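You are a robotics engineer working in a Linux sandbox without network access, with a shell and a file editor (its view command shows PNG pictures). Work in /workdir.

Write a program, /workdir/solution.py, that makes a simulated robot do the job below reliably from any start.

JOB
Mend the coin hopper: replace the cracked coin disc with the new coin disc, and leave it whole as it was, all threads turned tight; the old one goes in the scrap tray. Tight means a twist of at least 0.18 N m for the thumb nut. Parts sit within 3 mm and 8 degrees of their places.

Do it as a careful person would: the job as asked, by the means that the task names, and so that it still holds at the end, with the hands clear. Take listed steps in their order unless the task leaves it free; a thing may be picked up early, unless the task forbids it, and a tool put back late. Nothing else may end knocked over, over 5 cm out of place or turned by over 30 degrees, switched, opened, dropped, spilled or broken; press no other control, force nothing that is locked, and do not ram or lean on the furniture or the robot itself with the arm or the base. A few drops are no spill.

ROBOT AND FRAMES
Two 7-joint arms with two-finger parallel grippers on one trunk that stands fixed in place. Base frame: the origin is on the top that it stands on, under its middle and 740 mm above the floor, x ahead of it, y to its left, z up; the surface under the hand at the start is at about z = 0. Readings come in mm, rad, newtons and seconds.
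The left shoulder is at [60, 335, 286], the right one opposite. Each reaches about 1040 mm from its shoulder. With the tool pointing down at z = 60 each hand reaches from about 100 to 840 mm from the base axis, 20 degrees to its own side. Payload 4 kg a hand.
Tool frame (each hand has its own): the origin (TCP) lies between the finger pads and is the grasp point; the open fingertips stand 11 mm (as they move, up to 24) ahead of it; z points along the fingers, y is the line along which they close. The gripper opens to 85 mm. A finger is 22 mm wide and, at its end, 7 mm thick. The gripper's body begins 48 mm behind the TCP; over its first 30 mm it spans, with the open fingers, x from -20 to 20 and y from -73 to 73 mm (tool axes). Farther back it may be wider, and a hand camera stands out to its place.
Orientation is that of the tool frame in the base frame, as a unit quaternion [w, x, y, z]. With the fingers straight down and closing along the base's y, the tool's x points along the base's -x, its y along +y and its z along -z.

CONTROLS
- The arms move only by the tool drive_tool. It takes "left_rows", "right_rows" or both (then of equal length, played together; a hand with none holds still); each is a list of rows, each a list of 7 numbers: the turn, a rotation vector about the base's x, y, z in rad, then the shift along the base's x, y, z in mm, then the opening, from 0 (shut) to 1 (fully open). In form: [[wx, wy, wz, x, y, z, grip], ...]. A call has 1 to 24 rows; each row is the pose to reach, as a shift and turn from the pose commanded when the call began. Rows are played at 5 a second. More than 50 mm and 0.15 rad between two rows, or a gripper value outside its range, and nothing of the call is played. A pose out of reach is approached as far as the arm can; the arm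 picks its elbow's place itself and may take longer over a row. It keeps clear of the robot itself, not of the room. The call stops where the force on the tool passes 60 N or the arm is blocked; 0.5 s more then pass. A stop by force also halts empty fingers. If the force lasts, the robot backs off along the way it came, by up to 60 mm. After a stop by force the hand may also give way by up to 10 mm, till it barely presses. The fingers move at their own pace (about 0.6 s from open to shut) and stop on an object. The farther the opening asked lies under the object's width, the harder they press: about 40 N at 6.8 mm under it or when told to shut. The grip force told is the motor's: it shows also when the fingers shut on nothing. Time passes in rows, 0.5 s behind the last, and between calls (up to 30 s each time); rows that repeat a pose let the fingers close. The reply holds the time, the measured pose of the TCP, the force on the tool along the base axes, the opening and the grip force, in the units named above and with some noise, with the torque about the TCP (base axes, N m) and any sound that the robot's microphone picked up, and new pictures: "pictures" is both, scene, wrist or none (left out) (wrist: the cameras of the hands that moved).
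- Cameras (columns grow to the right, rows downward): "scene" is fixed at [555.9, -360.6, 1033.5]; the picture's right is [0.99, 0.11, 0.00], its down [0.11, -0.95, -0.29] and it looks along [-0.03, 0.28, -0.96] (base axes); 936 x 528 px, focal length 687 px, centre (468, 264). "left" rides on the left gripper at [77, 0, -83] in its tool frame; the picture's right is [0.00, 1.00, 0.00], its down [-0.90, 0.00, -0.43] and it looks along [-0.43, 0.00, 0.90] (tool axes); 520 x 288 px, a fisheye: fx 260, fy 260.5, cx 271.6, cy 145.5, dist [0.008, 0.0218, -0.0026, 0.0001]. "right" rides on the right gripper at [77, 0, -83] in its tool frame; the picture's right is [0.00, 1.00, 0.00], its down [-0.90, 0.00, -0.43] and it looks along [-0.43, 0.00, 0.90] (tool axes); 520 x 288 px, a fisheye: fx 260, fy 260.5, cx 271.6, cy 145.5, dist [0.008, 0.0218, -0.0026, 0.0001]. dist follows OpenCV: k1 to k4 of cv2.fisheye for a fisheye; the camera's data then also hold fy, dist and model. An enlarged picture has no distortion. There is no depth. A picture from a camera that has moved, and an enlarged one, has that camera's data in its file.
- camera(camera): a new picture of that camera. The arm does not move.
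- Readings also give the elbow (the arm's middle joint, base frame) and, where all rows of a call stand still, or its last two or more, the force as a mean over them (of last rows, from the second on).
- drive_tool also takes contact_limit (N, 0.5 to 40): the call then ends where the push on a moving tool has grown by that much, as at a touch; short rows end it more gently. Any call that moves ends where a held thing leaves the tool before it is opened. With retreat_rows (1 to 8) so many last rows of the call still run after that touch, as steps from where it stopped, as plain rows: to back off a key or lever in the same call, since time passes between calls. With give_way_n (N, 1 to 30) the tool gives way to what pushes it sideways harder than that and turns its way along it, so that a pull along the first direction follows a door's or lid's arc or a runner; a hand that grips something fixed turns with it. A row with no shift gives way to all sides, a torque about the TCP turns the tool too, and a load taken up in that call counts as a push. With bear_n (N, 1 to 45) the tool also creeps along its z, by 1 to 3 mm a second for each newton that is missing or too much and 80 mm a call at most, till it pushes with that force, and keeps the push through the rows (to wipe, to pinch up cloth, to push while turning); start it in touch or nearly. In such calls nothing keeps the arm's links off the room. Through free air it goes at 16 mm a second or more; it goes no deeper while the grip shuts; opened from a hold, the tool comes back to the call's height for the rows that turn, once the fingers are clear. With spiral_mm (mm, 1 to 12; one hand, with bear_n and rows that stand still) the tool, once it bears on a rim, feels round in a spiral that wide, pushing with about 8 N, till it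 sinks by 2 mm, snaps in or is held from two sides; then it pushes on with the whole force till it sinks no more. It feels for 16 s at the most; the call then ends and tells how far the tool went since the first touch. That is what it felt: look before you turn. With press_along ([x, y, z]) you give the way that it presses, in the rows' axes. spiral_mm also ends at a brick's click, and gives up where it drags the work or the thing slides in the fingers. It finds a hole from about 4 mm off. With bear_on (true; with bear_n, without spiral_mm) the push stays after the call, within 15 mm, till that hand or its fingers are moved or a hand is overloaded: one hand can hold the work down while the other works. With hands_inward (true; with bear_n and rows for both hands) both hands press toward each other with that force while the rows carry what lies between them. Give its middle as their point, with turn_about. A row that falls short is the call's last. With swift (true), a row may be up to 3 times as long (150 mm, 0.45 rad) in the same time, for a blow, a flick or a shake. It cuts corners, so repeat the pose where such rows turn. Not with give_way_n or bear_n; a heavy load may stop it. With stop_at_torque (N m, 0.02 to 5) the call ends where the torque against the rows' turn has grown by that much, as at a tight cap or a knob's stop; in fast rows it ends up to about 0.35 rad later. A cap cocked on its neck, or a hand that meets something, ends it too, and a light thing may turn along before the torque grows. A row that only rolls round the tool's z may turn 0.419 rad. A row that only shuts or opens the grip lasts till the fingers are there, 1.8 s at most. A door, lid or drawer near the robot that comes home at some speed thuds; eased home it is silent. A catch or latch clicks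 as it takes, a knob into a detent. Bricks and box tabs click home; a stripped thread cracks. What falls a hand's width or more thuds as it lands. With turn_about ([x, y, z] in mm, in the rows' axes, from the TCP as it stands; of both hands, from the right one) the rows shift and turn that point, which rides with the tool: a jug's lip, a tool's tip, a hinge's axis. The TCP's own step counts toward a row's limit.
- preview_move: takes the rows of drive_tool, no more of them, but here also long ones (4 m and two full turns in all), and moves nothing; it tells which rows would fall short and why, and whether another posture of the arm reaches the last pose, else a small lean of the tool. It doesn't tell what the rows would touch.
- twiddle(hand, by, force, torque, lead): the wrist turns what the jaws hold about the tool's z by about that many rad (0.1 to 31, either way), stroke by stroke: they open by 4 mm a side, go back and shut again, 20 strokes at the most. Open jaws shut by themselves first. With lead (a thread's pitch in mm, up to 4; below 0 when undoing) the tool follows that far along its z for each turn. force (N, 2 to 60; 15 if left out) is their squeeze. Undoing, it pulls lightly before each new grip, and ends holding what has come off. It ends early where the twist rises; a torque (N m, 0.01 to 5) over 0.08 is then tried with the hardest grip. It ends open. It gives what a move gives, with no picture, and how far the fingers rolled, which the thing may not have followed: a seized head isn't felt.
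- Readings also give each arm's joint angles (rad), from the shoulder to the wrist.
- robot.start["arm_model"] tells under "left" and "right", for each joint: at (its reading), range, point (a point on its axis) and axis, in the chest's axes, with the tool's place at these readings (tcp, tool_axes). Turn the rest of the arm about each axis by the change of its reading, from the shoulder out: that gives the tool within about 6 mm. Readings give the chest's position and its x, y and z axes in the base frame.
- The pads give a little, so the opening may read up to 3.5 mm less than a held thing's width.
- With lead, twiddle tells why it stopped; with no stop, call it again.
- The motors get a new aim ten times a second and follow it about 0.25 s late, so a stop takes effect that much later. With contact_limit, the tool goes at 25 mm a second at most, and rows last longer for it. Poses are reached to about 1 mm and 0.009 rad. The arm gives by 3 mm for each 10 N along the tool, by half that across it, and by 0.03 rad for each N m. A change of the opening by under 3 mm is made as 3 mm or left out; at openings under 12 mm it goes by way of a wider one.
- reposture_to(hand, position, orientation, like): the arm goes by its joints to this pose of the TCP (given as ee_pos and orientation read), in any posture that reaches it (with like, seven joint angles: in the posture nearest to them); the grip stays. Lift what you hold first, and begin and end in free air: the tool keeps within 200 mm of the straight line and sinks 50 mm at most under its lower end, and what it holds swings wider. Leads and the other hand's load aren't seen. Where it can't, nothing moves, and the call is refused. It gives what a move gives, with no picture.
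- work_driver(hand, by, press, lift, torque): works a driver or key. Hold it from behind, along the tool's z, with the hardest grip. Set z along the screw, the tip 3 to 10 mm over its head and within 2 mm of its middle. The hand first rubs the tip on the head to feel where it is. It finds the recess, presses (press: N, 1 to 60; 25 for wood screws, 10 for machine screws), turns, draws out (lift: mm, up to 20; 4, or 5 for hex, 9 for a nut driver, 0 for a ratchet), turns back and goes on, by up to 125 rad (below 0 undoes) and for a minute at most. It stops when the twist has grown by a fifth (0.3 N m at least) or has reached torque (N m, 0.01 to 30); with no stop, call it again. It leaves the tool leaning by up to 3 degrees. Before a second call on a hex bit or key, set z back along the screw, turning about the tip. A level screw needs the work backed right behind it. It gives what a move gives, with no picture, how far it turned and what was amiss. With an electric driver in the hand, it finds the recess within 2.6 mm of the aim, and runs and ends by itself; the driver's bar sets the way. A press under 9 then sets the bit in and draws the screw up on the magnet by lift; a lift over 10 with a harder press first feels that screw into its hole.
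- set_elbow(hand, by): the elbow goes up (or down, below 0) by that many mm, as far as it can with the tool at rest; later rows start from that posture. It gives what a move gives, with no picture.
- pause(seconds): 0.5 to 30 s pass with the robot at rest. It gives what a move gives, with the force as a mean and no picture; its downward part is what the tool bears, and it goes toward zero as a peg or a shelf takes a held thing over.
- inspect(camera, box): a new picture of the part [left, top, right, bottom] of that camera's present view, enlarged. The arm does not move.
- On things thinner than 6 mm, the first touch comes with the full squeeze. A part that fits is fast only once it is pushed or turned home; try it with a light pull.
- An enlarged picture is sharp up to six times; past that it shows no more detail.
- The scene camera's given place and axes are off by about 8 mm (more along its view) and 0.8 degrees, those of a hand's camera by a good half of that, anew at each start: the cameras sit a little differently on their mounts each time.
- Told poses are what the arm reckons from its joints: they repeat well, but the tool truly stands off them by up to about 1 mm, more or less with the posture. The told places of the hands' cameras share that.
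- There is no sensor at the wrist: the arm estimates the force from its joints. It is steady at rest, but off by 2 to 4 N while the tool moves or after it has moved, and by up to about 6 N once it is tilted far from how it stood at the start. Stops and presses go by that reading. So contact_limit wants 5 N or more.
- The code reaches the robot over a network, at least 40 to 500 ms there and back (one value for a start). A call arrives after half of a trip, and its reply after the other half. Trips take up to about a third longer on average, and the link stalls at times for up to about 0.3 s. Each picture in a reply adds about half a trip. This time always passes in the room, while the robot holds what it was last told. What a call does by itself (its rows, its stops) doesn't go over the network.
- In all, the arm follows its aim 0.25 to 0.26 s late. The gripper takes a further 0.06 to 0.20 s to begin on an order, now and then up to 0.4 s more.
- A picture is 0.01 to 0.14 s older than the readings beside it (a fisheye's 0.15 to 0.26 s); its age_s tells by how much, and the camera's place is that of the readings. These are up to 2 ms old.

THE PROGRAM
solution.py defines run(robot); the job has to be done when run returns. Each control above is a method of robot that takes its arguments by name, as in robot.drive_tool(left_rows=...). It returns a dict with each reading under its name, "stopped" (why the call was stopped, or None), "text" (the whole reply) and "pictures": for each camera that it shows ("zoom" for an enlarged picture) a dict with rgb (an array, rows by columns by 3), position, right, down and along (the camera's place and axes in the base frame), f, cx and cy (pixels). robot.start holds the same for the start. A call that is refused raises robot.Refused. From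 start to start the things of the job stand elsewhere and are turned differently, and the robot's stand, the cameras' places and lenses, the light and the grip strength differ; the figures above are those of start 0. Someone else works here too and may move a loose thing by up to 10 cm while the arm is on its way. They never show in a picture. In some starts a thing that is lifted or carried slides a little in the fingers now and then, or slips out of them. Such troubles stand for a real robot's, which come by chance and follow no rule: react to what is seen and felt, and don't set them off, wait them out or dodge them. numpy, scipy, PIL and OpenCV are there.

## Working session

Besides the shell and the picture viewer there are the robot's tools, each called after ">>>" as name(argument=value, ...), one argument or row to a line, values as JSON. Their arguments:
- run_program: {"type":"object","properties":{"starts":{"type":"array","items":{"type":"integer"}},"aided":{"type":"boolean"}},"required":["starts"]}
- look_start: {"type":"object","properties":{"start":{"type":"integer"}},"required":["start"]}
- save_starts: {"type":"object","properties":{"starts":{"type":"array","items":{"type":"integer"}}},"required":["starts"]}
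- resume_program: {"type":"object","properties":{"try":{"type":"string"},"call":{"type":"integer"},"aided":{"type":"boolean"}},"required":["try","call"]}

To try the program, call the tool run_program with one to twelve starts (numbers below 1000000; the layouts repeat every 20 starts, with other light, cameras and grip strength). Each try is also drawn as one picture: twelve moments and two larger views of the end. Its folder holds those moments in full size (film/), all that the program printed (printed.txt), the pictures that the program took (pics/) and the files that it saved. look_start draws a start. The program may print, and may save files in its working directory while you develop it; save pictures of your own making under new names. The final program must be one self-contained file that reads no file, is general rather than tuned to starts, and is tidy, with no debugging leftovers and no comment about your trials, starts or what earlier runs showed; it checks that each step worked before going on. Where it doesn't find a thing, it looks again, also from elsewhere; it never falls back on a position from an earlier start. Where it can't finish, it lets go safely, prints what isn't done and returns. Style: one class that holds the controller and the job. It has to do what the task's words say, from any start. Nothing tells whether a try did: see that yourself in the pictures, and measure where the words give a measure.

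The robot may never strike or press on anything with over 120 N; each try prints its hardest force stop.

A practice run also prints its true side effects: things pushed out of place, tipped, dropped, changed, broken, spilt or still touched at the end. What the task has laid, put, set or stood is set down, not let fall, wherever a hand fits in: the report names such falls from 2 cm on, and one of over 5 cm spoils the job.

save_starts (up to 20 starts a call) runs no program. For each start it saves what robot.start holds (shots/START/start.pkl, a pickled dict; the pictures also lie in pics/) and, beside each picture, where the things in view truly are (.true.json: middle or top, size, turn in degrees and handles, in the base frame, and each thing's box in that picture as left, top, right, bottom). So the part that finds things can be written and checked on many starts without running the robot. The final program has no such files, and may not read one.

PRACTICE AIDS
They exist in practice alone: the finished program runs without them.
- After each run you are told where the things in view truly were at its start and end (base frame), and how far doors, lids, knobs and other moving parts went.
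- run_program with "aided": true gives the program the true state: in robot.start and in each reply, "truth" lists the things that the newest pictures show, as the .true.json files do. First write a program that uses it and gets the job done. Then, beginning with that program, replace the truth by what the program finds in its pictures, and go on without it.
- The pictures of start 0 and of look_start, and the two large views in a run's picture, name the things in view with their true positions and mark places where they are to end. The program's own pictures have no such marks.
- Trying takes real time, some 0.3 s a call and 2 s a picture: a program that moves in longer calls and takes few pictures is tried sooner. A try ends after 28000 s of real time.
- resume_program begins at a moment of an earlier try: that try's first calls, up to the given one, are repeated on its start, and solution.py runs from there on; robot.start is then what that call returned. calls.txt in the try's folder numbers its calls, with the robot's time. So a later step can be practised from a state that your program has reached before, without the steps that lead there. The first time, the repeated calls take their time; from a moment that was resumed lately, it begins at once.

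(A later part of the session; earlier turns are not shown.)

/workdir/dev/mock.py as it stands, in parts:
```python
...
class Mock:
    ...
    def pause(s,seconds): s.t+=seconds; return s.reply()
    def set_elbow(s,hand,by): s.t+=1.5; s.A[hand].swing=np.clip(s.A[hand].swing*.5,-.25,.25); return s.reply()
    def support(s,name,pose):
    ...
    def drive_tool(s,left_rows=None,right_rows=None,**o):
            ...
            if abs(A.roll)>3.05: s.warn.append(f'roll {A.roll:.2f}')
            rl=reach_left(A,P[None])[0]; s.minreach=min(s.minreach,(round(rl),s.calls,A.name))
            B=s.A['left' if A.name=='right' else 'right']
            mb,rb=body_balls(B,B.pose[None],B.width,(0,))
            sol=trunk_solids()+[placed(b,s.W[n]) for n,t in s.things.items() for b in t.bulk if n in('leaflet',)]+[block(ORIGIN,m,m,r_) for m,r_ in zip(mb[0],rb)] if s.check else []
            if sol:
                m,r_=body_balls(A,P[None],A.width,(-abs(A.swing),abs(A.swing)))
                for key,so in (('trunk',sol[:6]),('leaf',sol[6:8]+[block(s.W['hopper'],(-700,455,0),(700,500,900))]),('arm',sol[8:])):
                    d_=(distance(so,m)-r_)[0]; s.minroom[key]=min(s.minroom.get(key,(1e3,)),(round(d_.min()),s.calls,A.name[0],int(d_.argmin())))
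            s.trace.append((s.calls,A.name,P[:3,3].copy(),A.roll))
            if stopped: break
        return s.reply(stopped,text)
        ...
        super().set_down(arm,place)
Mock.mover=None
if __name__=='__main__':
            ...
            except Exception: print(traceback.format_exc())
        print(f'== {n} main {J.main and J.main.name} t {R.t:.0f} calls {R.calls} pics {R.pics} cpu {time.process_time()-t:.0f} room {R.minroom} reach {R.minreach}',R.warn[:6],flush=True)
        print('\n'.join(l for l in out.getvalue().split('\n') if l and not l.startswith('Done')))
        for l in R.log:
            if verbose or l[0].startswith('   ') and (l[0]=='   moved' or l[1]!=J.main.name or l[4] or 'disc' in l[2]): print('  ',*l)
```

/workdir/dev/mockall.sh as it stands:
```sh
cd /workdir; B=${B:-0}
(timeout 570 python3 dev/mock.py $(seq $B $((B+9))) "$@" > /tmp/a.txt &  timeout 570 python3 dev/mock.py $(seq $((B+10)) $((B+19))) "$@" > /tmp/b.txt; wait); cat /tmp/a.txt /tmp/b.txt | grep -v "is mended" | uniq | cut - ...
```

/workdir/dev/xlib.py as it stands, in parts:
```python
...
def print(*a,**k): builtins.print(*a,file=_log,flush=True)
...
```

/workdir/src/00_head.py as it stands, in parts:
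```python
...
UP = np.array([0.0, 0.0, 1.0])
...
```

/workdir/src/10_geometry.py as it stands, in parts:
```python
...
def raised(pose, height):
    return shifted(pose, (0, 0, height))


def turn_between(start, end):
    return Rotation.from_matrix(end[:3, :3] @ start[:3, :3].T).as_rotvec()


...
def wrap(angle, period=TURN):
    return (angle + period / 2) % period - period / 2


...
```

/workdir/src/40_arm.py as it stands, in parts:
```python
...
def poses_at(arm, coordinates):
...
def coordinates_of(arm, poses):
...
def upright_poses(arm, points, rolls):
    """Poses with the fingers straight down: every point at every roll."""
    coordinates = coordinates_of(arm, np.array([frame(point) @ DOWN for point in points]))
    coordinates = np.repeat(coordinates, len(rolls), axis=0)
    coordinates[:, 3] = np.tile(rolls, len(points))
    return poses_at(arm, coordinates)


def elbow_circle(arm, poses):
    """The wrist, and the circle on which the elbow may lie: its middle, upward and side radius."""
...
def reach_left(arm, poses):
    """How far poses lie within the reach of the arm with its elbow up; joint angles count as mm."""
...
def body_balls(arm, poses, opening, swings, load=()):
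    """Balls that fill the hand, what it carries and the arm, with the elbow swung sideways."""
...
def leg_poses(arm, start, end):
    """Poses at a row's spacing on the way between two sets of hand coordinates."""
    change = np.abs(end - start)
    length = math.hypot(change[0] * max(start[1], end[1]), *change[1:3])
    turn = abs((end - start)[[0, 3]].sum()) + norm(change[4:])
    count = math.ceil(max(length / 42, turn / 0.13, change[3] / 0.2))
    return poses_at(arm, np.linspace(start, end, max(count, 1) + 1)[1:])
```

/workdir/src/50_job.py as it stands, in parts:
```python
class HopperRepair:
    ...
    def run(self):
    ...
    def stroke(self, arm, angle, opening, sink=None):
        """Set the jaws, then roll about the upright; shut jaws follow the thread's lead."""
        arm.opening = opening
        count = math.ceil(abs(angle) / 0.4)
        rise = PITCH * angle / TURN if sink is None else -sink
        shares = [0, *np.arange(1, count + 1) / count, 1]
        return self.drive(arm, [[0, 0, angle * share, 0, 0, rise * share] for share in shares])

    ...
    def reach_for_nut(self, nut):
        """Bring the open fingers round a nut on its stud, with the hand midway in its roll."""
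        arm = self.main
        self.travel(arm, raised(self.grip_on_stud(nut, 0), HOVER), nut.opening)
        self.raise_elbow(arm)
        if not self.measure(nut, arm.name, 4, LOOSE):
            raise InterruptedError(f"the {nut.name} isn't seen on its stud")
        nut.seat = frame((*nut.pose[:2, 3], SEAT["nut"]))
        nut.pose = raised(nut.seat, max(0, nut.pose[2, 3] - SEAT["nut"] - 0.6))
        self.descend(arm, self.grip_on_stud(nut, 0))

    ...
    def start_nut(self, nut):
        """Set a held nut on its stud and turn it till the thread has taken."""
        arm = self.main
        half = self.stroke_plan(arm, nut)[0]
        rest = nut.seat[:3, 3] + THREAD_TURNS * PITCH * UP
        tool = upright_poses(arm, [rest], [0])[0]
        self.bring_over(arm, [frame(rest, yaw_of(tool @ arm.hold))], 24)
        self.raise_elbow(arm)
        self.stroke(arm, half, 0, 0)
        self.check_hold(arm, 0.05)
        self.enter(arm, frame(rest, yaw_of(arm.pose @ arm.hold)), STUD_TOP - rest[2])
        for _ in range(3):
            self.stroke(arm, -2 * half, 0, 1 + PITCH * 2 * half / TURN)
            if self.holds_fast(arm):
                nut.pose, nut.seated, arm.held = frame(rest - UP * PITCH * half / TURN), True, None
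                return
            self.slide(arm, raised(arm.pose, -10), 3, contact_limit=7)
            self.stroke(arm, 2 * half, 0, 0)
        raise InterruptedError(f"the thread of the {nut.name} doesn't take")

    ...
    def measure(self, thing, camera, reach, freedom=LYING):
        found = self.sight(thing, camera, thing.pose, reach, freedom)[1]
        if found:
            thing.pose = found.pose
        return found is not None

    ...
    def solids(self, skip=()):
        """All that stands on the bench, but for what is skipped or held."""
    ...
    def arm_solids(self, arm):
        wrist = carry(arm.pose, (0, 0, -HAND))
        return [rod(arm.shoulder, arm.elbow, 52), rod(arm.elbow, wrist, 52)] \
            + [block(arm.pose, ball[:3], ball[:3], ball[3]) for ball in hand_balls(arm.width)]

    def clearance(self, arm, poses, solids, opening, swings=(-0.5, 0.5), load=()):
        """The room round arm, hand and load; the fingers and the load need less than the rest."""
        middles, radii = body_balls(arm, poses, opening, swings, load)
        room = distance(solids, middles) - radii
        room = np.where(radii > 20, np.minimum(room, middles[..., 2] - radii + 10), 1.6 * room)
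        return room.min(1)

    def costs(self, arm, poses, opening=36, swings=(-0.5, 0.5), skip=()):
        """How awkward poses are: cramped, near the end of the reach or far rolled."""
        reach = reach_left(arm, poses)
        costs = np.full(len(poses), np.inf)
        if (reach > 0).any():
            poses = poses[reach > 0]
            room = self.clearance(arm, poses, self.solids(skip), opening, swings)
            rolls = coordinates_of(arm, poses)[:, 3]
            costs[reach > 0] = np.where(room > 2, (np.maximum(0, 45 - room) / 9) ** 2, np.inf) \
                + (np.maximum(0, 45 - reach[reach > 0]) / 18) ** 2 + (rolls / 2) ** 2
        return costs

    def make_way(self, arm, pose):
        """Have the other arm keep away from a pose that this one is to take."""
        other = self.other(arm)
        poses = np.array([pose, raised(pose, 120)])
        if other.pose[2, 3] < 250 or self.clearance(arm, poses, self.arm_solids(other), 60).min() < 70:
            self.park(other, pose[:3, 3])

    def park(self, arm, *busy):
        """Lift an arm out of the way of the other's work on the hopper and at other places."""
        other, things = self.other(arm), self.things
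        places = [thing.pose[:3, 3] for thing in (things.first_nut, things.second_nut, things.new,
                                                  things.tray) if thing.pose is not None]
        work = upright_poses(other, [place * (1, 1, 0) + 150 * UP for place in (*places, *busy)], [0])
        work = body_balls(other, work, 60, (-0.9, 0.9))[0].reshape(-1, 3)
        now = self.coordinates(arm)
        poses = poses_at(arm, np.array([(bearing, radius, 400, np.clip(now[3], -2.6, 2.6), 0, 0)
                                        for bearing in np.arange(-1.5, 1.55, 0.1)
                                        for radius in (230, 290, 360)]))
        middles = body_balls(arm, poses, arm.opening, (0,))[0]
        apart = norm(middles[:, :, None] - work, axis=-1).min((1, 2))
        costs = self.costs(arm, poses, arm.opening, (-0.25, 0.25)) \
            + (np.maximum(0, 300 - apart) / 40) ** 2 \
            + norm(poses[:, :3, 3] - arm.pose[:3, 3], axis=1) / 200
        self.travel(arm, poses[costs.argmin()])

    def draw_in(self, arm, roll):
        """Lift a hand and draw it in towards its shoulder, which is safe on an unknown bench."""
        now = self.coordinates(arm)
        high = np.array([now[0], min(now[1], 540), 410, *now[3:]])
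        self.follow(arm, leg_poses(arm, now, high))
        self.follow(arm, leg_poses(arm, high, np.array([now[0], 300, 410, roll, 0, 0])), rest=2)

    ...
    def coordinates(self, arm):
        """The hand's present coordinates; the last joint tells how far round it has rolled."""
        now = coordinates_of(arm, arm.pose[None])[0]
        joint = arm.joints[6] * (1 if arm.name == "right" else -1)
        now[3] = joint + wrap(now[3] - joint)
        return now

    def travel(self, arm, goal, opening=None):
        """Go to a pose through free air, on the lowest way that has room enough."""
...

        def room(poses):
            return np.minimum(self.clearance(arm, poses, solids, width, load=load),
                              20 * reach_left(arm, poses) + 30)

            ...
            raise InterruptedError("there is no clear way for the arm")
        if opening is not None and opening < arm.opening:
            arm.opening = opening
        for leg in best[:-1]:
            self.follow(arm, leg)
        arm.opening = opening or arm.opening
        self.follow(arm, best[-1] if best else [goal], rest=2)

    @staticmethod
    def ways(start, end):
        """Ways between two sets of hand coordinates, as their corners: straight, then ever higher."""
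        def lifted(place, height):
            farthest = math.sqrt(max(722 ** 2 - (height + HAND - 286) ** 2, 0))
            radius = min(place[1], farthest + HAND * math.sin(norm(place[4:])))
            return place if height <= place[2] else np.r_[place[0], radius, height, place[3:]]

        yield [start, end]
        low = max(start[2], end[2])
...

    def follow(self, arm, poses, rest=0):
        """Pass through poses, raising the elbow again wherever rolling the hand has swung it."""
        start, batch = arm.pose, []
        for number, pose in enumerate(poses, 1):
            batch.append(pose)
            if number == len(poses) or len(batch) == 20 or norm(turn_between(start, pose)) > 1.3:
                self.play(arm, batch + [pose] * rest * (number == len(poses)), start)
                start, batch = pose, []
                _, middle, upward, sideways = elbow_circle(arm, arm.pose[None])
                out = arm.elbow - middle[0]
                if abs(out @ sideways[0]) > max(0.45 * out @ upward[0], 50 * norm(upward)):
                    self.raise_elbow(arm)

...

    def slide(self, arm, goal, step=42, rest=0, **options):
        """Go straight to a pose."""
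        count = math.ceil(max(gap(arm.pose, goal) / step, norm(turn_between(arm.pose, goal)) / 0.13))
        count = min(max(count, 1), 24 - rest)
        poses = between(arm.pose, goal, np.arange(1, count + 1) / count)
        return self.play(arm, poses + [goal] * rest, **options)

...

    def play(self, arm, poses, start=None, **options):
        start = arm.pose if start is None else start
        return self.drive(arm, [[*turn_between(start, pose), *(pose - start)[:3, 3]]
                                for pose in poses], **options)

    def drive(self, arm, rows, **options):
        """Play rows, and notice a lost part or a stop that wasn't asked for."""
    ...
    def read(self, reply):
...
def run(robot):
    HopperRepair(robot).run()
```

```bash
cd /workdir && python3 - <<'EOF'
s=open('dev/mock.py').read()
s=s.replace("Mock.mover=None","""    def park(self,arm,*busy):
        super().park(arm,*busy); self.robot.log.append(('park',self.robot.calls,arm.name,arm.pose[:3,3].round(),self.coordinates(arm)[[0,1,3]].round(1)))
Mock.mover=None""")
s=s.replace("(round(d_.min()),s.calls,A.name[0],int(d_.argmin()))","(round(d_.min()),s.calls,A.name[0],int(d_.argmin()),round(float(A.swing),1))")
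s=s.replace("if verbose or l[0]","if verbose or '-p' in sys.argv and l[0]=='park' or l[0]")
open('dev/mock.py','w').write(s)
EOF
python3 dev/mock.py 3 12 7 -v | cut -c1-200;  dev/mockall.sh -p | grep -v down | cut -c1-100
```

```text
== 3 main left t 630 calls 311 pics 48 cpu 6 room {'trunk': (100, 0, 'r', 8, 0.1), 'leaf': (57, 167, 'r', 29, 0.1), 'arm': (-58, 148, 'l', 26, -0.6)} reach (8, 50, 'left') []
The hopper is mended.
   find the hopper 0.0 0 0
   park 1 right [ 85.  24. 400.] [  1.5 360.    2.6]
   calibrate the hand camera 1.0 9 23
   find the new disc and the tray 0.3 0 0
      down left first thumb nut [600. 170.] 0
   take off the first thumb nut 0.7 40 95
      down left second thumb nut [510. 170.] 0
   take off the second thumb nut 0.6 40 94
   park 97 right [121.  20. 400.] [  1.4 360.    2.6]
      down left bowl [390. 230.] 0
   take off the bowl 0.3 15 25
   park 112 right [311. -77. 400.] [  0.8 360.    2.6]
      down left spindle cap [390.  20.] 0
   take off the spindle cap 0.3 13 24
   park 118 right [311. -77. 400.] [  0.8 360.    2.6]
      down left stirrer [600. 260.] 0
   take off the stirrer 0.2 13 22
   park 131 right [311. -77. 400.] [  0.8 360.    2.6]
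   park 140 right [311. -77. 400.] [  0.8 360.    2.6]
      down left cracked coin disc [255.  64.] 0
   lay the cracked disc in the scrap tray 0.3 17 29
   park 148 right [311. -77. 400.] [  0.8 360.    2.6]
   park 155 right [311. -77. 400.] [  0.8 360.    2.6]
   fit the new coin disc 0.2 13 24
   park 168 right [ 376. -162.  400.] [  0.5 360.    2.6]
   fit the stirrer 0.2 14 25
   park 175 right [ 376. -162.  400.] [  0.5 360.    2.6]
   fit the spindle cap 0.2 14 22
   fit the bowl 0.2 13 23
   fit the first thumb nut 0.6 55 110
   fit the second thumb nut 0.6 54 109
   park 311 left [418. 371. 400.] [  0.1 360.    0.3]
   clear the hands 0.0 1 4
== 12 main right t 632 calls 313 pics 47 cpu 5 room {'trunk': (83, 128, 'l', 5, -0.1), 'leaf': (27, 128, 'l', 18, -0.1), 'arm': (38, 102, 'r', 17, 0.2)} reach (17, 1, 'right') []
The hopper is mended.
   find the hopper 0.0 0 0
   park 1 left [392. 195. 400.] [ -0.4 360.   -2.6]
   park 8 left [392. 195. 400.] [ -0.4 360.   -2.6]
   calibrate the hand camera 1.0 10 23
   find the new disc and the tray 0.0 0 0
      down right first thumb nut [ 460. -170.] 0
   take off the first thumb nut 0.6 39 94
      down right second thumb nut [ 550. -170.] 0
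   take off the second thumb nut 0.7 41 94
   park 100 left [392. 195. 400.] [ -0.4 360.   -2.6]
      down right bowl [160. 100.] 0
   take off the bowl 0.4 18 31
   park 115 left [392. 195. 400.] [ -0.4 360.   -2.6]
      down right spindle cap [ 370. -170.] 0
   take off the spindle cap 0.2 13 22
   park 129 left [ 81.  46. 400.] [ -1.5 290.   -2.6]
      down right stirrer [ 430. -260.] 0
   take off the stirrer 0.3 14 26
   park 136 left [392. 195. 400.] [ -0.4 360.   -2.6]
      down right cracked coin disc [708. -85.] 0
   lay the cracked disc in the scrap tray 0.3 15 29
   fit the new coin disc 0.2 12 22
   park 163 left [392. 195. 400.] [ -0.4 360.   -2.6]
   fit the stirrer 0.2 14 24
   park 177 left [392. 195. 400.] [ -0.4 360.   -2.6]
   fit the spindle cap 0.2 15 24
   park 192 left [392. 195. 400.] [ -0.4 360.   -2.6]
   fit the bowl 0.2 15 26
   fit the first thumb nut 0.5 53 106
   fit the second thumb nut 0.5 53 107
   park 313 right [ 285. -381.  400.] [ -0.2 230.    0.3]
   clear the hands 0.0 1 4
== 7 main left t 727 calls 386 pics 47 cpu 6 room {'trunk': (-9, 184, 'l', 24, 0.8), 'leaf': (22, 198, 'l', 10, -0.8), 'arm': (99, 190, 'l', 17, 0.2)} reach (8, 177, 'left') []
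The hopper is mended.
   find the hopper 0.0 0 0
   park 1 right [  85. -694.  400.] [ -1.5 360.   -2.6]
   calibrate the hand camera 1.0 9 24
   find the new disc and the tray 0.0 0 0
      down left first thumb nut [ 300. -180.] 0
   take off the first thumb nut 0.7 54 110
      down left second thumb nut [330. -60.] 0
   take off the second thumb nut 0.7 57 114
      down left bowl [420. 330.] 0
   take off the bowl 0.4 18 32
   park 147 right [  85. -694.  400.] [ -1.5 360.   -2.6]
      down left spindle cap [330.  30.] 0
   take off the spindle cap 0.3 16 28
      down left stirrer [390. 450.] 0
   take off the stirrer 0.2 14 26
      down left cracked coin disc [ 338. -316.] 0
   lay the cracked disc in the scrap tray 0.3 15 28
   park 184 right [  85. -694.  400.] [ -1.5 360.   -2.6]
   fit the new coin disc 0.2 13 24
   park 197 right [  85. -694.  400.] [ -1.5 360.   -2.6]
   fit the stirrer 0.2 15 28
   fit the spindle cap 0.2 15 26
   fit the bowl 0.2 16 28
   fit the first thumb nut 0.6 70 124
   fit the second thumb nut 0.7 73 131
   park 386 left [344. 393. 400.] [  0.2 290.    0.3]
   clear the hands 0.0 1 4
== 0 main right t 621 calls 309 pics 47 cpu 5 room {'trunk': (132, 100, 'r', 7, -0.4), 'leaf': (46, 
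   park 1 left [392. 195. 400.] [ -0.4 360.   -2.6]
   park 124 left [357. 132. 400.] [ -0.6 360.   -2.6]
   park 132 left [376. 162. 400.] [ -0.5 360.   -2.6]
   park 158 left [376. 162. 400.] [ -0.5 360.   -2.6]
   park 261 left [376. 162. 400.] [ -0.5 360.   -2.6]
   park 309 right [ 349. -364.  400.] [ -0.1 290.    0.3]
== 1 main left t 604 calls 300 pics 47 cpu 6 room {'trunk': (63, 124, 'l', 12, 0.2), 'leaf': (43, 29
   park 1 right [ 418. -371.  400.] [ -0.1 360.    2.6]
   park 108 right [ 357. -538.  400.] [ -0.6 360.    2.6]
   park 153 right [ 357. -538.  400.] [ -0.6 360.    2.6]
   park 300 left [392. 195. 400.] [ -0.4 360.    0.3]
== 2 main right t 614 calls 302 pics 47 cpu 6 room {'trunk': (45, 85, 'r', 10, 0.2), 'leaf': (51, 18
   park 1 left [392. 195. 400.] [ -0.4 360.   -2.6]
   park 8 left [392. 195. 400.] [ -0.4 360.   -2.6]
   park 111 left [392. 195. 400.] [ -0.4 360.   -2.6]
   park 168 left [392. 195. 400.] [ -0.4 360.   -2.6]
   park 186 left [404. 229. 400.] [ -0.3 360.   -2.6]
   park 302 right [ 285. -381.  400.] [ -0.2 230.    0.3]
== 3 main left t 630 calls 311 pics 48 cpu 6 room {'trunk': (100, 0, 'r', 8, 0.1), 'leaf': (57, 167,
   park 1 right [ 85.  24. 400.] [  1.5 360.    2.6]
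   park 97 right [121.  20. 400.] [  1.4 360.    2.6]
   park 112 right [311. -77. 400.] [  0.8 360.    2.6]
   park 118 right [311. -77. 400.] [  0.8 360.    2.6]
   park 131 right [311. -77. 400.] [  0.8 360.    2.6]
   park 140 right [311. -77. 400.] [  0.8 360.    2.6]
   park 148 right [311. -77. 400.] [  0.8 360.    2.6]
   park 155 right [311. -77. 400.] [  0.8 360.    2.6]
   park 168 right [ 376. -162.  400.] [  0.5 360.    2.6]
   park 175 right [ 376. -162.  400.] [  0.5 360.    2.6]
   park 311 left [418. 371. 400.] [  0.1 360.    0.3]
== 4 main left t 613 calls 302 pics 48 cpu 6 room {'trunk': (71, 54, 'l', 24, -0.9), 'leaf': (43, 30
   park 1 right [ 418. -371.  400.] [ -0.1 360.    2.6]
   park 108 right [  85. -694.  400.] [ -1.5 360.    2.6]
   park 153 right [  85. -694.  400.] [ -1.5 360.    2.6]
   park 167 right [  85. -694.  400.] [ -1.5 360.    2.6]
   park 302 left [392. 195. 400.] [ -0.4 360.    0.3]
== 5 main right t 637 calls 314 pics 47 cpu 5 room {'trunk': (71, 102, 'r', 7, 0.4), 'leaf': (45, 85
   park 1 left [392. 195. 400.] [ -0.4 360.   -2.6]
   park 131 left [392. 195. 400.] [ -0.4 360.   -2.6]
   park 141 left [392. 195. 400.] [ -0.4 360.   -2.6]
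   park 314 right [ 349. -364.  400.] [ -0.1 290.    0.3]
== 6 main right t 710 calls 361 pics 47 cpu 7 room {'trunk': (23, 7, 'r', 18, -1.0), 'leaf': (16, 15
   park 2 left [ 85. 694. 400.] [  1.5 360.   -2.6]
   park 131 left [ 85. 694. 400.] [  1.5 360.   -2.6]
   park 198 left [ 85. 694. 400.] [  1.5 360.   -2.6]
   park 361 right [ 335. -567.  400.] [ -0.7 360.    0.3]
== 7 main left t 727 calls 386 pics 47 cpu 6 room {'trunk': (-9, 184, 'l', 24, 0.8), 'leaf': (22, 19
   park 1 right [  85. -694.  400.] [ -1.5 360.   -2.6]
   park 147 right [  85. -694.  400.] [ -1.5 360.   -2.6]
   park 184 right [  85. -694.  400.] [ -1.5 360.   -2.6]
   park 197 right [  85. -694.  400.] [ -1.5 360.   -2.6]
   park 386 left [344. 393. 400.] [  0.2 290.    0.3]
== 8 main right t 624 calls 308 pics 47 cpu 6 room {'trunk': (45, 86, 'r', 10, 0.2), 'leaf': (30, 10
   park 1 left [376. 162. 400.] [ -0.5 360.   -2.6]
   park 3 left [376. 162. 400.] [ -0.5 360.   -2.6]
   park 9 left [392. 195. 400.] [ -0.4 360.   -2.6]
   park 308 right [ 272. -425.  400.] [ -0.4 230.    0.3]
== 9 main right t 624 calls 303 pics 47 cpu 6 room {'trunk': (31, 146, 'r', 12, -0.3), 'leaf': (18, 
   park 1 left [ 85. 694. 400.] [  1.5 360.    2.6]
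   park 124 left [ 85. 694. 400.] [  1.5 360.    2.6]
   park 303 right [ 376. -508.  400.] [ -0.5 360.    0.3]
== 10 main right t 631 calls 315 pics 47 cpu 6 room {'trunk': (87, 105, 'r', 7, 0.3), 'leaf': (44, 0
   park 1 left [392. 195. 400.] [ -0.4 360.   -2.6]
   park 8 left [392. 195. 400.] [ -0.4 360.   -2.6]
   park 100 left [392. 195. 400.] [ -0.4 360.   -2.6]
   park 115 left [376. 162. 400.] [ -0.5 360.   -2.6]
   park 122 left [376. 162. 400.] [ -0.5 360.   -2.6]
   park 130 left [376. 162. 400.] [ -0.5 360.   -2.6]
   park 137 left [376. 162. 400.] [ -0.5 360.   -2.6]
   park 157 left [376. 162. 400.] [ -0.5 360.   -2.6]
   park 164 left [376. 162. 400.] [ -0.5 360.   -2.6]
   park 172 left [376. 162. 400.] [ -0.5 360.   -2.6]
   park 179 left [376. 162. 400.] [ -0.5 360.   -2.6]
   park 186 left [376. 162. 400.] [ -0.5 360.   -2.6]
   park 194 left [392. 195. 400.] [ -0.4 360.   -2.6]
   park 315 right [ 285. -381.  400.] [ -0.2 230.    0.3]
== 11 main left t 611 calls 301 pics 47 cpu 6 room {'trunk': (71, 54, 'l', 24, -0.9), 'leaf': (42, 3
   park 1 right [ 262. -445.  400.] [ -0.5 230.    2.6]
   park 108 right [ 284. -617.  400.] [ -0.9 360.    2.6]
   park 166 right [ 284. -617.  400.] [ -0.9 360.    2.6]
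   park 301 left [392. 195. 400.] [ -0.4 360.    0.3]
== 12 main right t 632 calls 313 pics 47 cpu 6 room {'trunk': (83, 128, 'l', 5, -0.1), 'leaf': (27, 
   park 1 left [392. 195. 400.] [ -0.4 360.   -2.6]
   park 8 left [392. 195. 400.] [ -0.4 360.   -2.6]
   park 100 left [392. 195. 400.] [ -0.4 360.   -2.6]
   park 115 left [392. 195. 400.] [ -0.4 360.   -2.6]
   park 129 left [ 81.  46. 400.] [ -1.5 290.   -2.6]
   park 136 left [392. 195. 400.] [ -0.4 360.   -2.6]
   park 163 left [392. 195. 400.] [ -0.4 360.   -2.6]
   park 177 left [392. 195. 400.] [ -0.4 360.   -2.6]
   park 192 left [392. 195. 400.] [ -0.4 360.   -2.6]
   park 313 right [ 285. -381.  400.] [ -0.2 230.    0.3]
== 13 main left t 709 calls 380 pics 47 cpu 7 room {'trunk': (27, 184, 'l', 10, 0.1), 'leaf': (20, 2
   park 2 right [  85. -694.  400.] [ -1.5 360.    2.6]
   park 147 right [  85. -694.  400.] [ -1.5 360.    2.6]
   park 175 right [  85. -694.  400.] [ -1.5 360.    2.6]
   park 182 right [  85. -694.  400.] [ -1.5 360.    2.6]
   park 209 right [  85. -694.  400.] [ -1.5 360.    2.6]
   park 380 left [344. 393. 400.] [  0.2 290.    0.3]
== 14 main right t 616 calls 303 pics 47 cpu 6 room {'trunk': (45, 85, 'r', 10, 0.2), 'leaf': (56, 1
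   park 1 left [392. 195. 400.] [ -0.4 360.   -2.6]
   park 8 left [392. 195. 400.] [ -0.4 360.   -2.6]
   park 111 left [392. 195. 400.] [ -0.4 360.   -2.6]
   park 170 left [392. 195. 400.] [ -0.4 360.   -2.6]
   park 303 right [ 285. -381.  400.] [ -0.2 230.    0.3]
== 15 main right t 655 calls 327 pics 47 cpu 6 room {'trunk': (23, 86, 'r', 10, 0.1), 'leaf': (26, 1
   park 1 left [311. 593. 400.] [  0.8 360.    2.6]
   park 43 left [ 85. 694. 400.] [  1.5 360.    2.6]
   park 83 left [ 85. 694. 400.] [  1.5 360.    2.6]
   park 102 left [ 85. 694. 400.] [  1.5 360.    2.6]
   park 169 left [ 85. 694. 400.] [  1.5 360.    2.6]
   park 186 left [ 85. 694. 400.] [  1.5 360.    2.6]
   park 199 left [ 85. 694. 400.] [  1.5 360.    2.6]
   park 216 left [ 85. 694. 400.] [  1.5 360.    2.6]
   park 272 left [ 85. 694. 400.] [  1.5 360.    2.6]
   park 327 right [ 290. -335.  400.] [  0.  230.    0.3]
== 16 main left t 612 calls 303 pics 47 cpu 5 room {'trunk': (46, 109, 'l', 6, -0.1), 'leaf': (39, 3
   park 1 right [ 418. -371.  400.] [ -0.1 360.    2.6]
   park 108 right [ 357. -538.  400.] [ -0.6 360.    2.6]
   park 303 left [392. 195. 400.] [ -0.4 360.    0.3]
== 17 main right t 623 calls 310 pics 47 cpu 6 room {'trunk': (63, 131, 'r', 12, -0.3), 'leaf': (59,
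   park 1 left [392. 195. 400.] [ -0.4 360.   -2.5]
   park 8 left [392. 195. 400.] [ -0.4 360.   -2.5]
   park 113 left [376. 162. 400.] [ -0.5 360.   -2.5]
   park 120 left [376. 162. 400.] [ -0.5 360.   -2.5]
   park 128 left [376. 162. 400.] [ -0.5 360.   -2.5]
   park 153 left [376. 162. 400.] [ -0.5 360.   -2.5]
   park 160 left [376. 162. 400.] [ -0.5 360.   -2.5]
   park 168 left [376. 162. 400.] [ -0.5 360.   -2.5]
   park 175 left [376. 162. 400.] [ -0.5 360.   -2.5]
   park 182 left [376. 162. 400.] [ -0.5 360.   -2.5]
   park 261 left [376. 162. 400.] [ -0.5 360.   -2.5]
   park 310 right [ 285. -381.  400.] [ -0.2 230.    0.3]
== 18 main left t 641 calls 318 pics 50 cpu 6 room {'trunk': (35, 155, 'l', 6, 0.2), 'leaf': (36, 10
   park 1 right [ 344. -393.  400.] [ -0.2 290.    2.6]
   park 122 right [ 335. -567.  400.] [ -0.7 360.    2.6]
   park 148 right [  85. -694.  400.] [ -1.5 360.    2.6]
   park 155 right [  85. -694.  400.] [ -1.5 360.    2.6]
   park 182 right [  85. -694.  400.] [ -1.5 360.    2.6]
   park 318 left [392. 195. 400.] [ -0.4 360.    0.3]
== 19 main right t 691 calls 352 pics 50 cpu 6 room {'trunk': (16, 160, 'r', 13, -0.2), 'leaf': (30,
Trouble: there is no clear way for the arm.
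   park 1 left [121. 690. 400.] [  1.4 360.    2.6]
   park 123 left [121. 690. 400.] [  1.4 360.    2.6]
   park 352 right [  85. -694.  400.] [ -1.5 360.    0.3]
```

```bash
cd /workdir && tail -28 runs/013_start0/log.txt | cut -c1-420; cat runs/012_start28/log.txt | cut -c1-260 | head -20
```

```text
 dn t 188.0 [400.4 -21.  129.6] sw -5 [ 0.86  0.55  0.18  1.73 -0.12  0.87  0.12] 
 up t 189.8 [399.8 -21.  189.1] sw -5 [ 0.89  0.47  0.22  1.65 -0.11  1.03  0.11] 
 b t 192.5 [ 350.2 -379.7  150.7] sw -8 [ 0.32  0.23  0.59  2.23 -0.2   0.73  0.26] 
 c t 195.7 [ 700.8 -200.5  151.3] sw -17 [ 0.33  0.97  0.37  0.83 -0.31  1.38  0.15] 
goto rho 1.5 t 199.3 [ 499.7 -249.6  148.2] sw 0 [ 0.19  0.5   0.02  1.75 -0.01  0.89  1.53] 
up t 200.2 [ 499.8 -249.5  148.4] sw 0 [ 0.19  0.5   0.02  1.75 -0.01  0.89  1.53] 
 a t 202.2 [400.1 -19.6 150. ] sw 5 [ 0.65  0.53 -0.13  1.7   0.08  0.92  1.43] 
 dn t 203.0 [399.2 -19.9 129.8] sw 5 [ 0.65  0.56 -0.13  1.72  0.09  0.86  1.42] 
 up t 204.1 [400.1 -19.6 190.9] sw 5 [ 0.64  0.47 -0.15  1.64  0.08  1.03  1.44] 
 b t 206.7 [ 349.8 -380.9  149.9] sw -3 [ 0.01  0.21  0.23  2.22 -0.08  0.72  1.62] 
 c t 209.9 [ 699.7 -200.1  150.5] sw -3 [ 0.23  0.96  0.09  0.82 -0.08  1.36  1.54] 
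goto rho 2.5 t 212.3 [ 499.7 -249.9  149.2] sw 6 [ 0.05  0.51 -0.18  1.75  0.11  0.89  2.42] 
up t 213.2 [ 499.8 -249.9  149.3] sw 6 [ 0.05  0.51 -0.17  1.74  0.11  0.9   2.42] 
 a t 215.1 [399.6 -19.  149.9] sw 12 [ 0.52  0.55 -0.33  1.69  0.22  0.93  2.31] 
 dn t 215.9 [400.  -20.  130.4] sw 12 [ 0.52  0.58 -0.33  1.72  0.23  0.88  2.3 ] 
 up t 217.7 [400.1 -18.9 189. ] sw 12 [ 0.49  0.5  -0.36  1.63  0.2   1.04  2.33] 
 b t 221.0 [ 349.8 -380.   151.1] sw 1 [-0.2   0.21 -0.03  2.21  0.01  0.72  2.52] 
 c t 224.3 [ 700.7 -200.7  150.6] sw 6 [ 0.17  0.97 -0.09  0.81  0.08  1.36  2.47] 
goto rho -2.5 t 233.6 [ 499.2 -249.8  149.1] sw -41 [ 0.88  0.74  1.16  1.78 -0.74  1.14 -1.79] 
up t 235.7 [ 499.7 -250.1  149. ] sw -16 [ 0.55  0.54  0.55  1.76 -0.34  0.94 -2.17] 
 a t 238.3 [400.2 -20.3 151.3] sw -10 [ 0.98  0.53  0.36  1.71 -0.22  0.94 -2.28] 
 dn t 239.9 [400.3 -19.3 130.1] sw -10 [ 0.97  0.56  0.35  1.73 -0.24  0.89 -2.27] 
 up t 241.0 [399.7 -19.9 190.7] sw -10 [ 1.    0.48  0.38  1.65 -0.2   1.05 -2.31] 
 b t 243.4 [ 349.5 -380.1  149.4] sw -11 [ 0.45  0.25  0.75  2.24 -0.25  0.74 -2.19] 
 c t 246.3 [ 700.9 -199.1  150. ] sw -24 [ 0.38  0.99  0.51  0.82 -0.43  1.41 -2.29] 
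{'stopped': None, 'text': 'every row is in reach', 'every row is in reach': '', 'truth': [{'name': 'coin disc', 'centre': [713.0, -104.0, 10.0], 'size': [83.0, 83.0, 19.0], 'yaw': 101.0, 'tilt': 0, 'foot_top_z': [0.0, 19.0]}, {'name': 'stirrer', 'centre': [500.0, -20.0, 72.0], 'size': [62.0, 24.0, 14.0], 'yaw': 0.0, 'tilt': 0, 'foot_top_z': [65.0, 79.0]}, {'name': 'hopper bowl', 'centre': [500.0, -20.0, 81.0], 'size'
{'stopped': None, 'text': 'right hand would fall short: row 1 (row 1: joint 6, 7 at its end (1 is at the shoulder); short by 130.0 mm and 0.0 rad; no clear posture reaches the last pose from here; it does with the tool turned by [0.524, 0.035, 0.0] rad about the base axes)', 'right hand would fall short': 'row 1 (row 1: joint 6, 7 at its end (1 is at the shoulder); short by 130.0 mm and 0.0 rad; no clear posture reac
{'stopped': None, 'text': 'every row is in reach', 'every row is in reach': '', 'truth': [{'name': 'coin disc', 'centre': [713.0, -104.0, 10.0], 'size': [83.0, 83.0, 19.0], 'yaw': 101.0, 'tilt': 0, 'foot_top_z': [0.0, 19.0]}, {'name': 'stirrer', 'centre': [500.0, -20.0, 72.0], 'size': [62.0, 24.0, 14.0], 'yaw': 0.0, 'tilt': 0, 'foot_top_z': [65.0, 79.0]}, {'name': 'hopper bowl', 'centre': [500.0, -20.0, 81.0], 'size'
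view t 6.6 p [373.6  22.6 250. ] yaw 0.008 F [0.8, -1.2, 0.1] T [0.24, 0.05, 0.03] w 85.1 gf 0.1 q7 2.171 stop 
view t 12.2 p [365.2 -19.2 170. ] yaw -1.537 F [2.5, 1.2, -1.3] T [0.03, 0.36, 0.15] w 85.1 gf 0.0 q7 0.833 stop 
view t 18.5 p [408.6  26.8 229.7] yaw -3.108 F [-35.9, -3.6, -30.6] T [-0.6, -3.6, 1.45] w 85.1 gf 0.1 q7 -0.824 stop 
view t 22.7 p [401.1  25.  227.4] yaw 2.690 F [0.9, -0.7, 0.0] T [0.22, 0.2, 0.21] w 85.1 gf 0.1 q7 -1.307 stop 
       ['stops so far: 1']
over disc t 24.7 p [401.1  25.  227.4] yaw 2.690 F [0.8, -0.6, -0.2] T [0.2, 0.19, 0.2] w 39.6 gf 0.1 q7 -1.307 stop 
       ['stops so far: 1']
     T coin disc [612.0, 49.0, 10.0] 73.0 0 [0.0, 19.0]
     T cracked coin disc [400.0, -20.0, 56.0] 0.0 0 [46.0, 65.0]
     T scrap None 74.0 None None
     T scrap tray [563.0, -200.0, 18.0] 74.0 0 [0.0, 35.0]
     T coin disc [612.0, 49.0, 10.0] 73.0 0 [0.0, 19.0]
     T cracked coin disc [400.0, -20.0, 56.0] 0.0 0 [46.0, 65.0]
picked t 29.9 p [417.3  29.7 218.4] yaw 2.696 F [-9.9, 1.2, 4.6] T [0.07, -1.87, 0.2] w 0.0 gf 33.9 q7 -1.539 stop 
       ['stops so far: 1']
carry t 30.8 p [417.3  29.7 218.4] yaw 2.696 F [-10.0, 1.2, 4.6] T [0.05, -1.87, 0.2] w 0.0 gf 33.7 q7 -1.539 stop 
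       ['stops so far: 1']
    rel [ 194.7   19.3 -208.4] 73.0 0
carry t 32.0 p [417.3  29.7 218.4] yaw 2.696 F [-10.0, 1.1, 4.6] T [0.08, -1.88, 0.2] w 0.0 gf 33.7 q7 -1.539 stop 
       ['stops so far: 1']
```

```bash
cd /workdir && python3 - <<'EOF'
s=open('src/50_job.py').read()
def rep(a,b,n=1):
    global s
    assert s.count(a)==n,(a,s.count(a))
    s=s.replace(a,b)
rep('''        """The room round arm, hand and load; the fingers and the load need less than the rest."""''',
'''        """The room round each ball of arm, hand and load; fingers and load need less of it."""''')
rep('''        room = np.where(radii > 20, np.minimum(room, middles[..., 2] - radii + 10), 1.6 * room)
        return room.min(1)
''','''        return np.where(radii > 20, np.minimum(room, middles[..., 2] - radii + 10), 1.6 * room)
''')
rep("room = self.clearance(arm, poses, self.solids(skip), opening, swings)\n","room = self.clearance(arm, poses, self.solids(skip), opening, swings).min(1)\n")
rep('''        poses = np.array([pose, raised(pose, 120)])
        if other.pose[2, 3] < 250 or self.clearance(arm, poses, self.arm_solids(other), 60).min() < 70:
            self.park(other, pose[:3, 3])
''','''        room = self.clearance(arm, np.array([pose, raised(pose, 100)]), self.arm_solids(other), 60)
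        if other.pose[2, 3] < 350 or room.min() < 50:
            self.park(other, pose)
''')
a=s.index("    def park(self"); b=s.index("    def draw_in")
s=s[:a]+'''    def park(self, arm, *busy):
        """Lift an arm out of the way of the other's work on the hopper and at other poses."""
        other, things = self.other(arm), self.things
        places = [thing.pose[:3, 3] * (1, 1, 0) + 150 * UP
                  for thing in (things.first_nut, things.second_nut, things.new, things.tray)
                  if thing.pose is not None]
        work = np.array([*upright_poses(other, places, [0]), *busy])
        work = body_balls(other, work, 60, (-0.9, 0.9))[0].reshape(-1, 3)
        roll = np.clip(self.coordinates(arm)[3], -2.6, 2.6)
        poses = poses_at(arm, np.array([(bearing, radius, 400, roll, 0, 0)
                                        for bearing in np.arange(-1.5, 1.55, 0.1)
                                        for radius in (240, 290, 360)]))
        middles = body_balls(arm, poses, arm.opening, (0,))[0]
        apart = norm(middles[:, :, None] - work, axis=-1).min((1, 2))
        costs = self.costs(arm, poses, arm.opening, (0,)) + (np.maximum(0, 350 - apart) / 40) ** 2 \\
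            + norm(poses[:, :3, 3] - arm.pose[:3, 3], axis=1) / 200
        self.travel(arm, poses[costs.argmin()])

'''+s[b:]
a=s.index("        def room(poses):"); b=s.index("    @staticmethod\n    def ways")
s=s[:a]+'''        def room(poses, swing=0.5):
            return np.c_[self.clearance(arm, poses, solids, width, (-swing, swing), load),
                         20 * reach_left(arm, poses) + 30].min(0)

        ends = room(np.array([arm.pose, goal]))
        wanted, best, least_lack = np.minimum(25, ends - 2), None, np.inf
        for corners in self.ways(start, end):
            legs = [leg_poses(arm, *pair) for pair in zip(corners, corners[1:])
                    if np.abs(np.subtract(*pair) * (400, 1, 1, 100, 100, 100)).max() > 0.3]
            poses = np.vstack([[arm.pose], *legs, [goal]])
            found = room(np.vstack([poses, (poses[1:] + poses[:-1]) / 2]))
            lack = (wanted - found).max()
            if lack < least_lack - 3 and (found > np.minimum(2, ends - 3)).all():
                best, least_lack = legs or [[goal]], lack
            if least_lack < 0:
                break
        if best is None:
            raise InterruptedError("there is no clear way for the arm")
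        elbow_free = (room(np.vstack(best), 1.1) > np.minimum(25, room(np.vstack(best)) - 1)).all()
        if opening is not None and opening < arm.opening:
            arm.opening = opening
        for leg in best[:-1]:
            self.follow(arm, leg, 1.4 if elbow_free else 0.55)
        arm.opening = opening or arm.opening
        self.follow(arm, best[-1], 1.4 if elbow_free else 0.55, rest=2)

'''+s[b:]
a=s.index("    def follow(self"); b=s.index("    def slide(self")
s=s[:a]+'''    def follow(self, arm, poses, most_roll=0.55, rest=0):
        """Pass through poses, raising the elbow again wherever rolling the hand has swung it."""
        batch = []
        for number, pose in enumerate(poses, 1):
            batch.append(pose)
            rolled = wrap(coordinates_of(arm, pose[None])[0, 3] - self.coordinates(arm)[3])
            if number == len(poses) or len(batch) == 20 or abs(rolled) > most_roll:
                self.play(arm, batch + [pose] * rest * (number == len(poses)))
                self.raise_elbow(arm)
                batch = []

    def raise_elbow(self, arm):
        for _ in range(2):
            _, middle, upward, sideways = elbow_circle(arm, arm.pose[None])
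            out = arm.elbow - middle[0]
            if abs(out @ sideways[0]) > max(0.25 * out @ upward[0], 45 * norm(upward)):
                self.read(self.robot.set_elbow(hand=arm.name, by=300))

'''+s[b:]
rep('''        self.raise_elbow(arm)
        if not self.measure(nut''','''        if not self.measure(nut''')
rep('''        self.raise_elbow(arm)
        self.stroke(arm, half''','''        self.stroke(arm, half''')
rep('''    def play(self, arm, poses, start=None, **options):
        start = arm.pose if start is None else start
        return self.drive(arm, [[*turn_between(start, pose), *(pose - start)[:3, 3]]
''','''    def play(self, arm, poses, **options):
        return self.drive(arm, [[*turn_between(arm.pose, pose), *(pose - arm.pose)[:3, 3]]
''')
open('src/50_job.py','w').write(s)
s=open('dev/mock.py').read()
rep("np.clip(s.A[hand].swing*.5,-.25,.25)","s.A[hand].swing*.5")
rep("""print(f'== {n} main {J.main and J.main.name} t {R.t:.0f} calls {R.calls} pics {R.pics} cpu {time.process_time()-t:.0f} room {R.minroom} reach {R.minreach}',R.warn[:6],flush=True)""",
"""print(f'== {n} {J.main and J.main.name} t {R.t:.0f} cpu {time.process_time()-t:.0f}',*[f'{k}{v}'.replace("'","").replace(" ","") for k,v in R.minroom.items() if v[0]<40],'reach',R.minreach[0],'parks',[str(l[3][:2]) for l in R.log if l[0]=='park'][:-1],*R.warn[:6],flush=True)""")
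rep(" or 'disc' in l[2]","")
rep("or l[4])","or l[4]>25)")
open('dev/mock.py','w').write(s)
EOF
dev/mockall.sh
```

```text
== 0 right t 4 cpu 1 reach 24 parks []
Trouble: there is no clear way for the arm.
Stopped: too many tries to calibrate the hand camera. Not done: calibrate the hand camera; find the new disc and the tray; take off the first thumb nut; take off the second thumb nut; take off the bowl; take off the spindle cap; take off th
== 1 left t 617 cpu 8 leaf(35,111,l,18,-0.5) reach 17 parks []
Trouble: there is no clear way for the arm.
Stopped: too many tries to clear the hands. Not done: clear the hands
== 2 right t 631 cpu 6 reach 17 parks ['[418. 299.]']
== 3 left t 635 cpu 7 leaf(30,0,r,24,0.1) reach 8 parks ['[ 300. -335.]']
== 4 left t 620 cpu 7 reach 21 parks []
Trouble: there is no clear way for the arm.
Stopped: too many tries to clear the hands. Not done: clear the hands
== 5 right t 4 cpu 1 reach 17 parks []
Trouble: there is no clear way for the arm.
Stopped: too many tries to calibrate the hand camera. Not done: calibrate the hand camera; find the new disc and the tray; take off the first thumb nut; take off the second thumb nut; take off the bowl; take off the spindle cap; take off th
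== 6 right t 768 cpu 8 trunk(26,387,r,18,1.0) leaf(16,169,r,10,0.4) reach -16 parks ['[ 85. 694.]'] roll -3.11 roll -3.08
== 7 left t 802 cpu 6 trunk(21,28,l,24,-0.7) leaf(27,196,l,10,0.2) reach 8 parks ['[  85. -694.]']
== 8 right t 642 cpu 7 leaf(30,111,r,10,0.2) reach 9 parks ['[349. 306.]']
== 9 right t 641 cpu 6 trunk(27,20,r,18,1.0) leaf(27,174,r,6,0.0) reach 4 parks ['[ 85. 694.]']
== 10 right t 655 cpu 6 leaf(29,0,l,18,-0.1) reach 16 parks ['[418. 299.]']
== 11 left t 622 cpu 7 reach 20 parks []
Trouble: there is no clear way for the arm.
Stopped: too many tries to clear the hands. Not done: clear the hands
== 12 right t 655 cpu 6 leaf(20,0,l,18,-0.1) reach 16 parks ['[349. 306.]']
== 13 left t 739 cpu 7 trunk(21,29,l,24,-0.7) leaf(20,1,l,0,-0.0) reach -14 parks ['[  85. -694.]', '[  85. -694.]'] roll 3.09 roll 3.06
== 14 right t 630 cpu 6 reach 17 parks ['[418. 299.]']
== 15 right t 675 cpu 7 trunk(27,167,r,1,-0.1) leaf(26,151,r,4,0.2) reach 2 parks ['[284. 617.]', '[156. 682.]', '[ 85. 694.]', '[ 85. 694.]', '[ 85. 694.]', '[ 85. 694.]', '[ 85. 694.]']
== 16 left t 624 cpu 7 reach 3 parks []
Trouble: there is no clear way for the arm.
Stopped: too many tries to clear the hands. Not done: clear the hands
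== 17 right t 632 cpu 6 leaf(35,0,l,4,-0.0) reach 9 parks ['[420. 335.]']
== 18 left t 667 cpu 6 trunk(35,168,l,6,0.3) reach 16 parks []
Trouble: there is no clear way for the arm.
Stopped: too many tries to clear the hands. Not done: clear the hands
== 19 right t 726 cpu 7 trunk(16,182,r,13,-0.2) leaf(36,375,r,10,0.1) reach 4 parks ['[ 85. 694.]']
Trouble: there is no clear way for the arm.
```

```bash
cd /workdir && python3 - <<'EOF'
s=open('src/50_job.py').read()
def rep(a,b,n=1):
    global s
    assert s.count(a)==n,(a,s.count(a))
    s=s.replace(a,b)
a=s.index("        def room(poses, swing"); b=s.index("        if opening is not None and opening < arm.opening")
s=s[:a]+'''        def room(poses, swing):
            return np.c_[self.clearance(arm, poses, solids, width, (-swing, swing), load),
                         20 * reach_left(arm, poses) + 30].min(0)

        ends = np.array([arm.pose, goal])
        needed, wanted = np.minimum(2, room(ends, 0.1) - 5), np.minimum(25, room(ends, 0.5) - 2)
        best, least_lack = None, np.inf
        for corners in self.ways(start, end):
            legs = [leg_poses(arm, *pair) for pair in zip(corners, corners[1:])
                    if np.abs(np.subtract(*pair) * (400, 1, 1, 100, 100, 100)).max() > 0.3]
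            poses = np.vstack([[arm.pose], *legs, [goal]])
            poses = np.vstack([poses, (poses[1:] + poses[:-1]) / 2])
            lack = (wanted - room(poses, 0.5)).max()
            if lack < least_lack - 3 and (room(poses, 0.1) > needed).all():
                best, least_lack = legs or [[goal]], lack
                most_roll = 1.4 if (room(poses, 1.1) > wanted).all() else 0.55
            if least_lack < 0:
                break
        if best is None:
            raise InterruptedError("there is no clear way for the arm")
'''+s[b:]
rep("1.4 if elbow_free else 0.55","most_roll",2)
rep("costs = self.costs(arm, poses, arm.opening, (0,)) + (np.maximum(0, 350 - apart) / 40) ** 2 \\\n","costs = self.costs(arm, poses, arm.opening, (-0.1, 0.1)) \\\n            + (np.maximum(0, 350 - apart) / 40) ** 2 \\\n")
open('src/50_job.py','w').write(s)
EOF
dev/mockall.sh
```

```text
== 0 right t 636 cpu 7 leaf(31,0,l,4,0.0) reach 16 parks ['[420. 335.]']
== 1 left t 629 cpu 7 leaf(27,317,l,7,-0.1) reach 17 parks ['[ 404. -441.]']
== 2 right t 634 cpu 7 leaf(31,0,l,4,-0.1) reach 17 parks ['[420. 335.]']
== 3 left t 635 cpu 7 leaf(30,0,r,24,0.1) reach 8 parks ['[ 300. -335.]']
== 4 left t 635 cpu 7 leaf(27,317,l,7,0.0) reach 21 parks ['[ 404. -441.]']
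== 5 right t 666 cpu 6 leaf(31,0,l,4,-0.1) reach 16 parks ['[420. 335.]'] view scrap tray 0.41
      down right cracked coin disc [828. 148.] 40
== 6 right t 768 cpu 9 trunk(26,387,r,18,1.0) leaf(16,169,r,10,0.4) reach -16 parks ['[ 85. 694.]'] roll -3.11 roll -3.08
== 7 left t 802 cpu 7 trunk(21,28,l,24,-0.7) leaf(27,196,l,10,0.2) reach 8 parks ['[  85. -694.]']
== 8 right t 645 cpu 7 leaf(30,113,r,10,0.2) reach 9 parks ['[420. 335.]']
== 9 right t 641 cpu 6 trunk(27,20,r,18,1.0) leaf(27,174,r,6,0.0) reach 4 parks ['[ 85. 694.]']
== 10 right t 660 cpu 7 leaf(24,0,l,18,-0.1) reach 16 parks ['[420. 335.]']
== 11 left t 633 cpu 7 leaf(27,316,l,7,0.0) reach 20 parks ['[ 282. -522.]']
== 12 right t 660 cpu 7 leaf(20,0,l,18,-0.1) reach 16 parks ['[350. 335.]']
== 13 left t 739 cpu 8 trunk(21,29,l,24,-0.7) leaf(20,1,l,0,-0.0) reach -14 parks ['[  85. -694.]', '[  85. -694.]'] roll 3.09 roll 3.06
== 14 right t 633 cpu 6 leaf(31,0,l,4,-0.0) reach 17 parks ['[420. 335.]']
== 15 right t 675 cpu 7 trunk(27,167,r,1,-0.1) leaf(26,151,r,4,0.2) reach 2 parks ['[284. 617.]', '[156. 682.]', '[ 85. 694.]', '[ 85. 694.]', '[ 85. 694.]', '[ 85. 694.]', '[ 85. 694.]']
== 16 left t 636 cpu 7 leaf(27,320,l,7,-0.0) reach 3 parks ['[ 404. -441.]']
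== 17 right t 636 cpu 6 leaf(35,0,l,4,-0.0) reach 9 parks ['[420. 335.]']
== 18 left t 668 cpu 7 trunk(35,168,l,6,0.3) leaf(27,336,l,7,-0.0) reach 16 parks ['[ 404. -441.]']
== 19 right t 726 cpu 8 trunk(16,182,r,13,-0.2) leaf(36,375,r,10,0.1) reach 4 parks ['[ 85. 694.]']
Trouble: there is no clear way for the arm.
```

```bash
cd /workdir && sed -i 's/np.maximum(0, 350 - apart)/np.maximum(0, 300 - apart)/' src/50_job.py && cat > /tmp/p.py <<'EOF'
__name__='x'
exec(open('/workdir/dev/mock.py').read())
class S2(Sim):
    def travel(self,arm,goal,opening=None):
        try: super().travel(arm,goal,opening)
        except InterruptedError:
            traceback.print_stack(limit=5)
            print(arm.name,arm.held and arm.held.name,self.coordinates(arm),coordinates_of(arm,goal[None]),arm.pose[:3,3],goal[:3,3])
            P=np.array([arm.pose,goal]); print(reach_left(arm,P)); print(self.clearance(arm,P,self.solids(),36).round())
            raise
R=Mock(int(sys.argv[1])); J=S2(R); J.run()
EOF
python3 /tmp/p.py 19 2>&1 | grep -v Done
```

```text
  File "/workdir/src/50_job.py", line 48, in attempt
    step(*arguments)
  File "/workdir/src/50_job.py", line 158, in put_on
    self.set_aside(fetcher, arm)
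  File "/workdir/src/50_job.py", line 443, in set_aside
    self.bring_over(arm, [place], 25)
  File "/workdir/src/50_job.py", line 422, in bring_over
    self.travel(arm, raised(place @ inv(arm.hold), height))
  File "/tmp/p.py", line 7, in travel
    traceback.print_stack(limit=5)
right new coin disc [  1.42 363.25  58.26  -1.3   -0.     0.21] [[  0.24 514.71  58.26  -1.79  -0.     0.21]] [112.99  24.37  58.26] [ 560.05 -213.01   58.26]
[ 83.92 110.76]
[[ 50.  48.  51.  50.  50.  53.  33.  41. 109. 102.  46. 131.  41.  23.  52. 107. 157. 181.  68.  89. 116. 147. 100. 141. 323. 293. 254. 214. 239. 155.]
 [116. 144. 107. 133.  92. 107.  60.  45. 115.  67.  95. 161.  94.  78.  73.  72.  72.  72. 293. 238. 182. 127. 239. 155. 265. 216. 168. 119. 239. 155.]]
Trouble: there is no clear way for the arm.
The hopper is mended.
```

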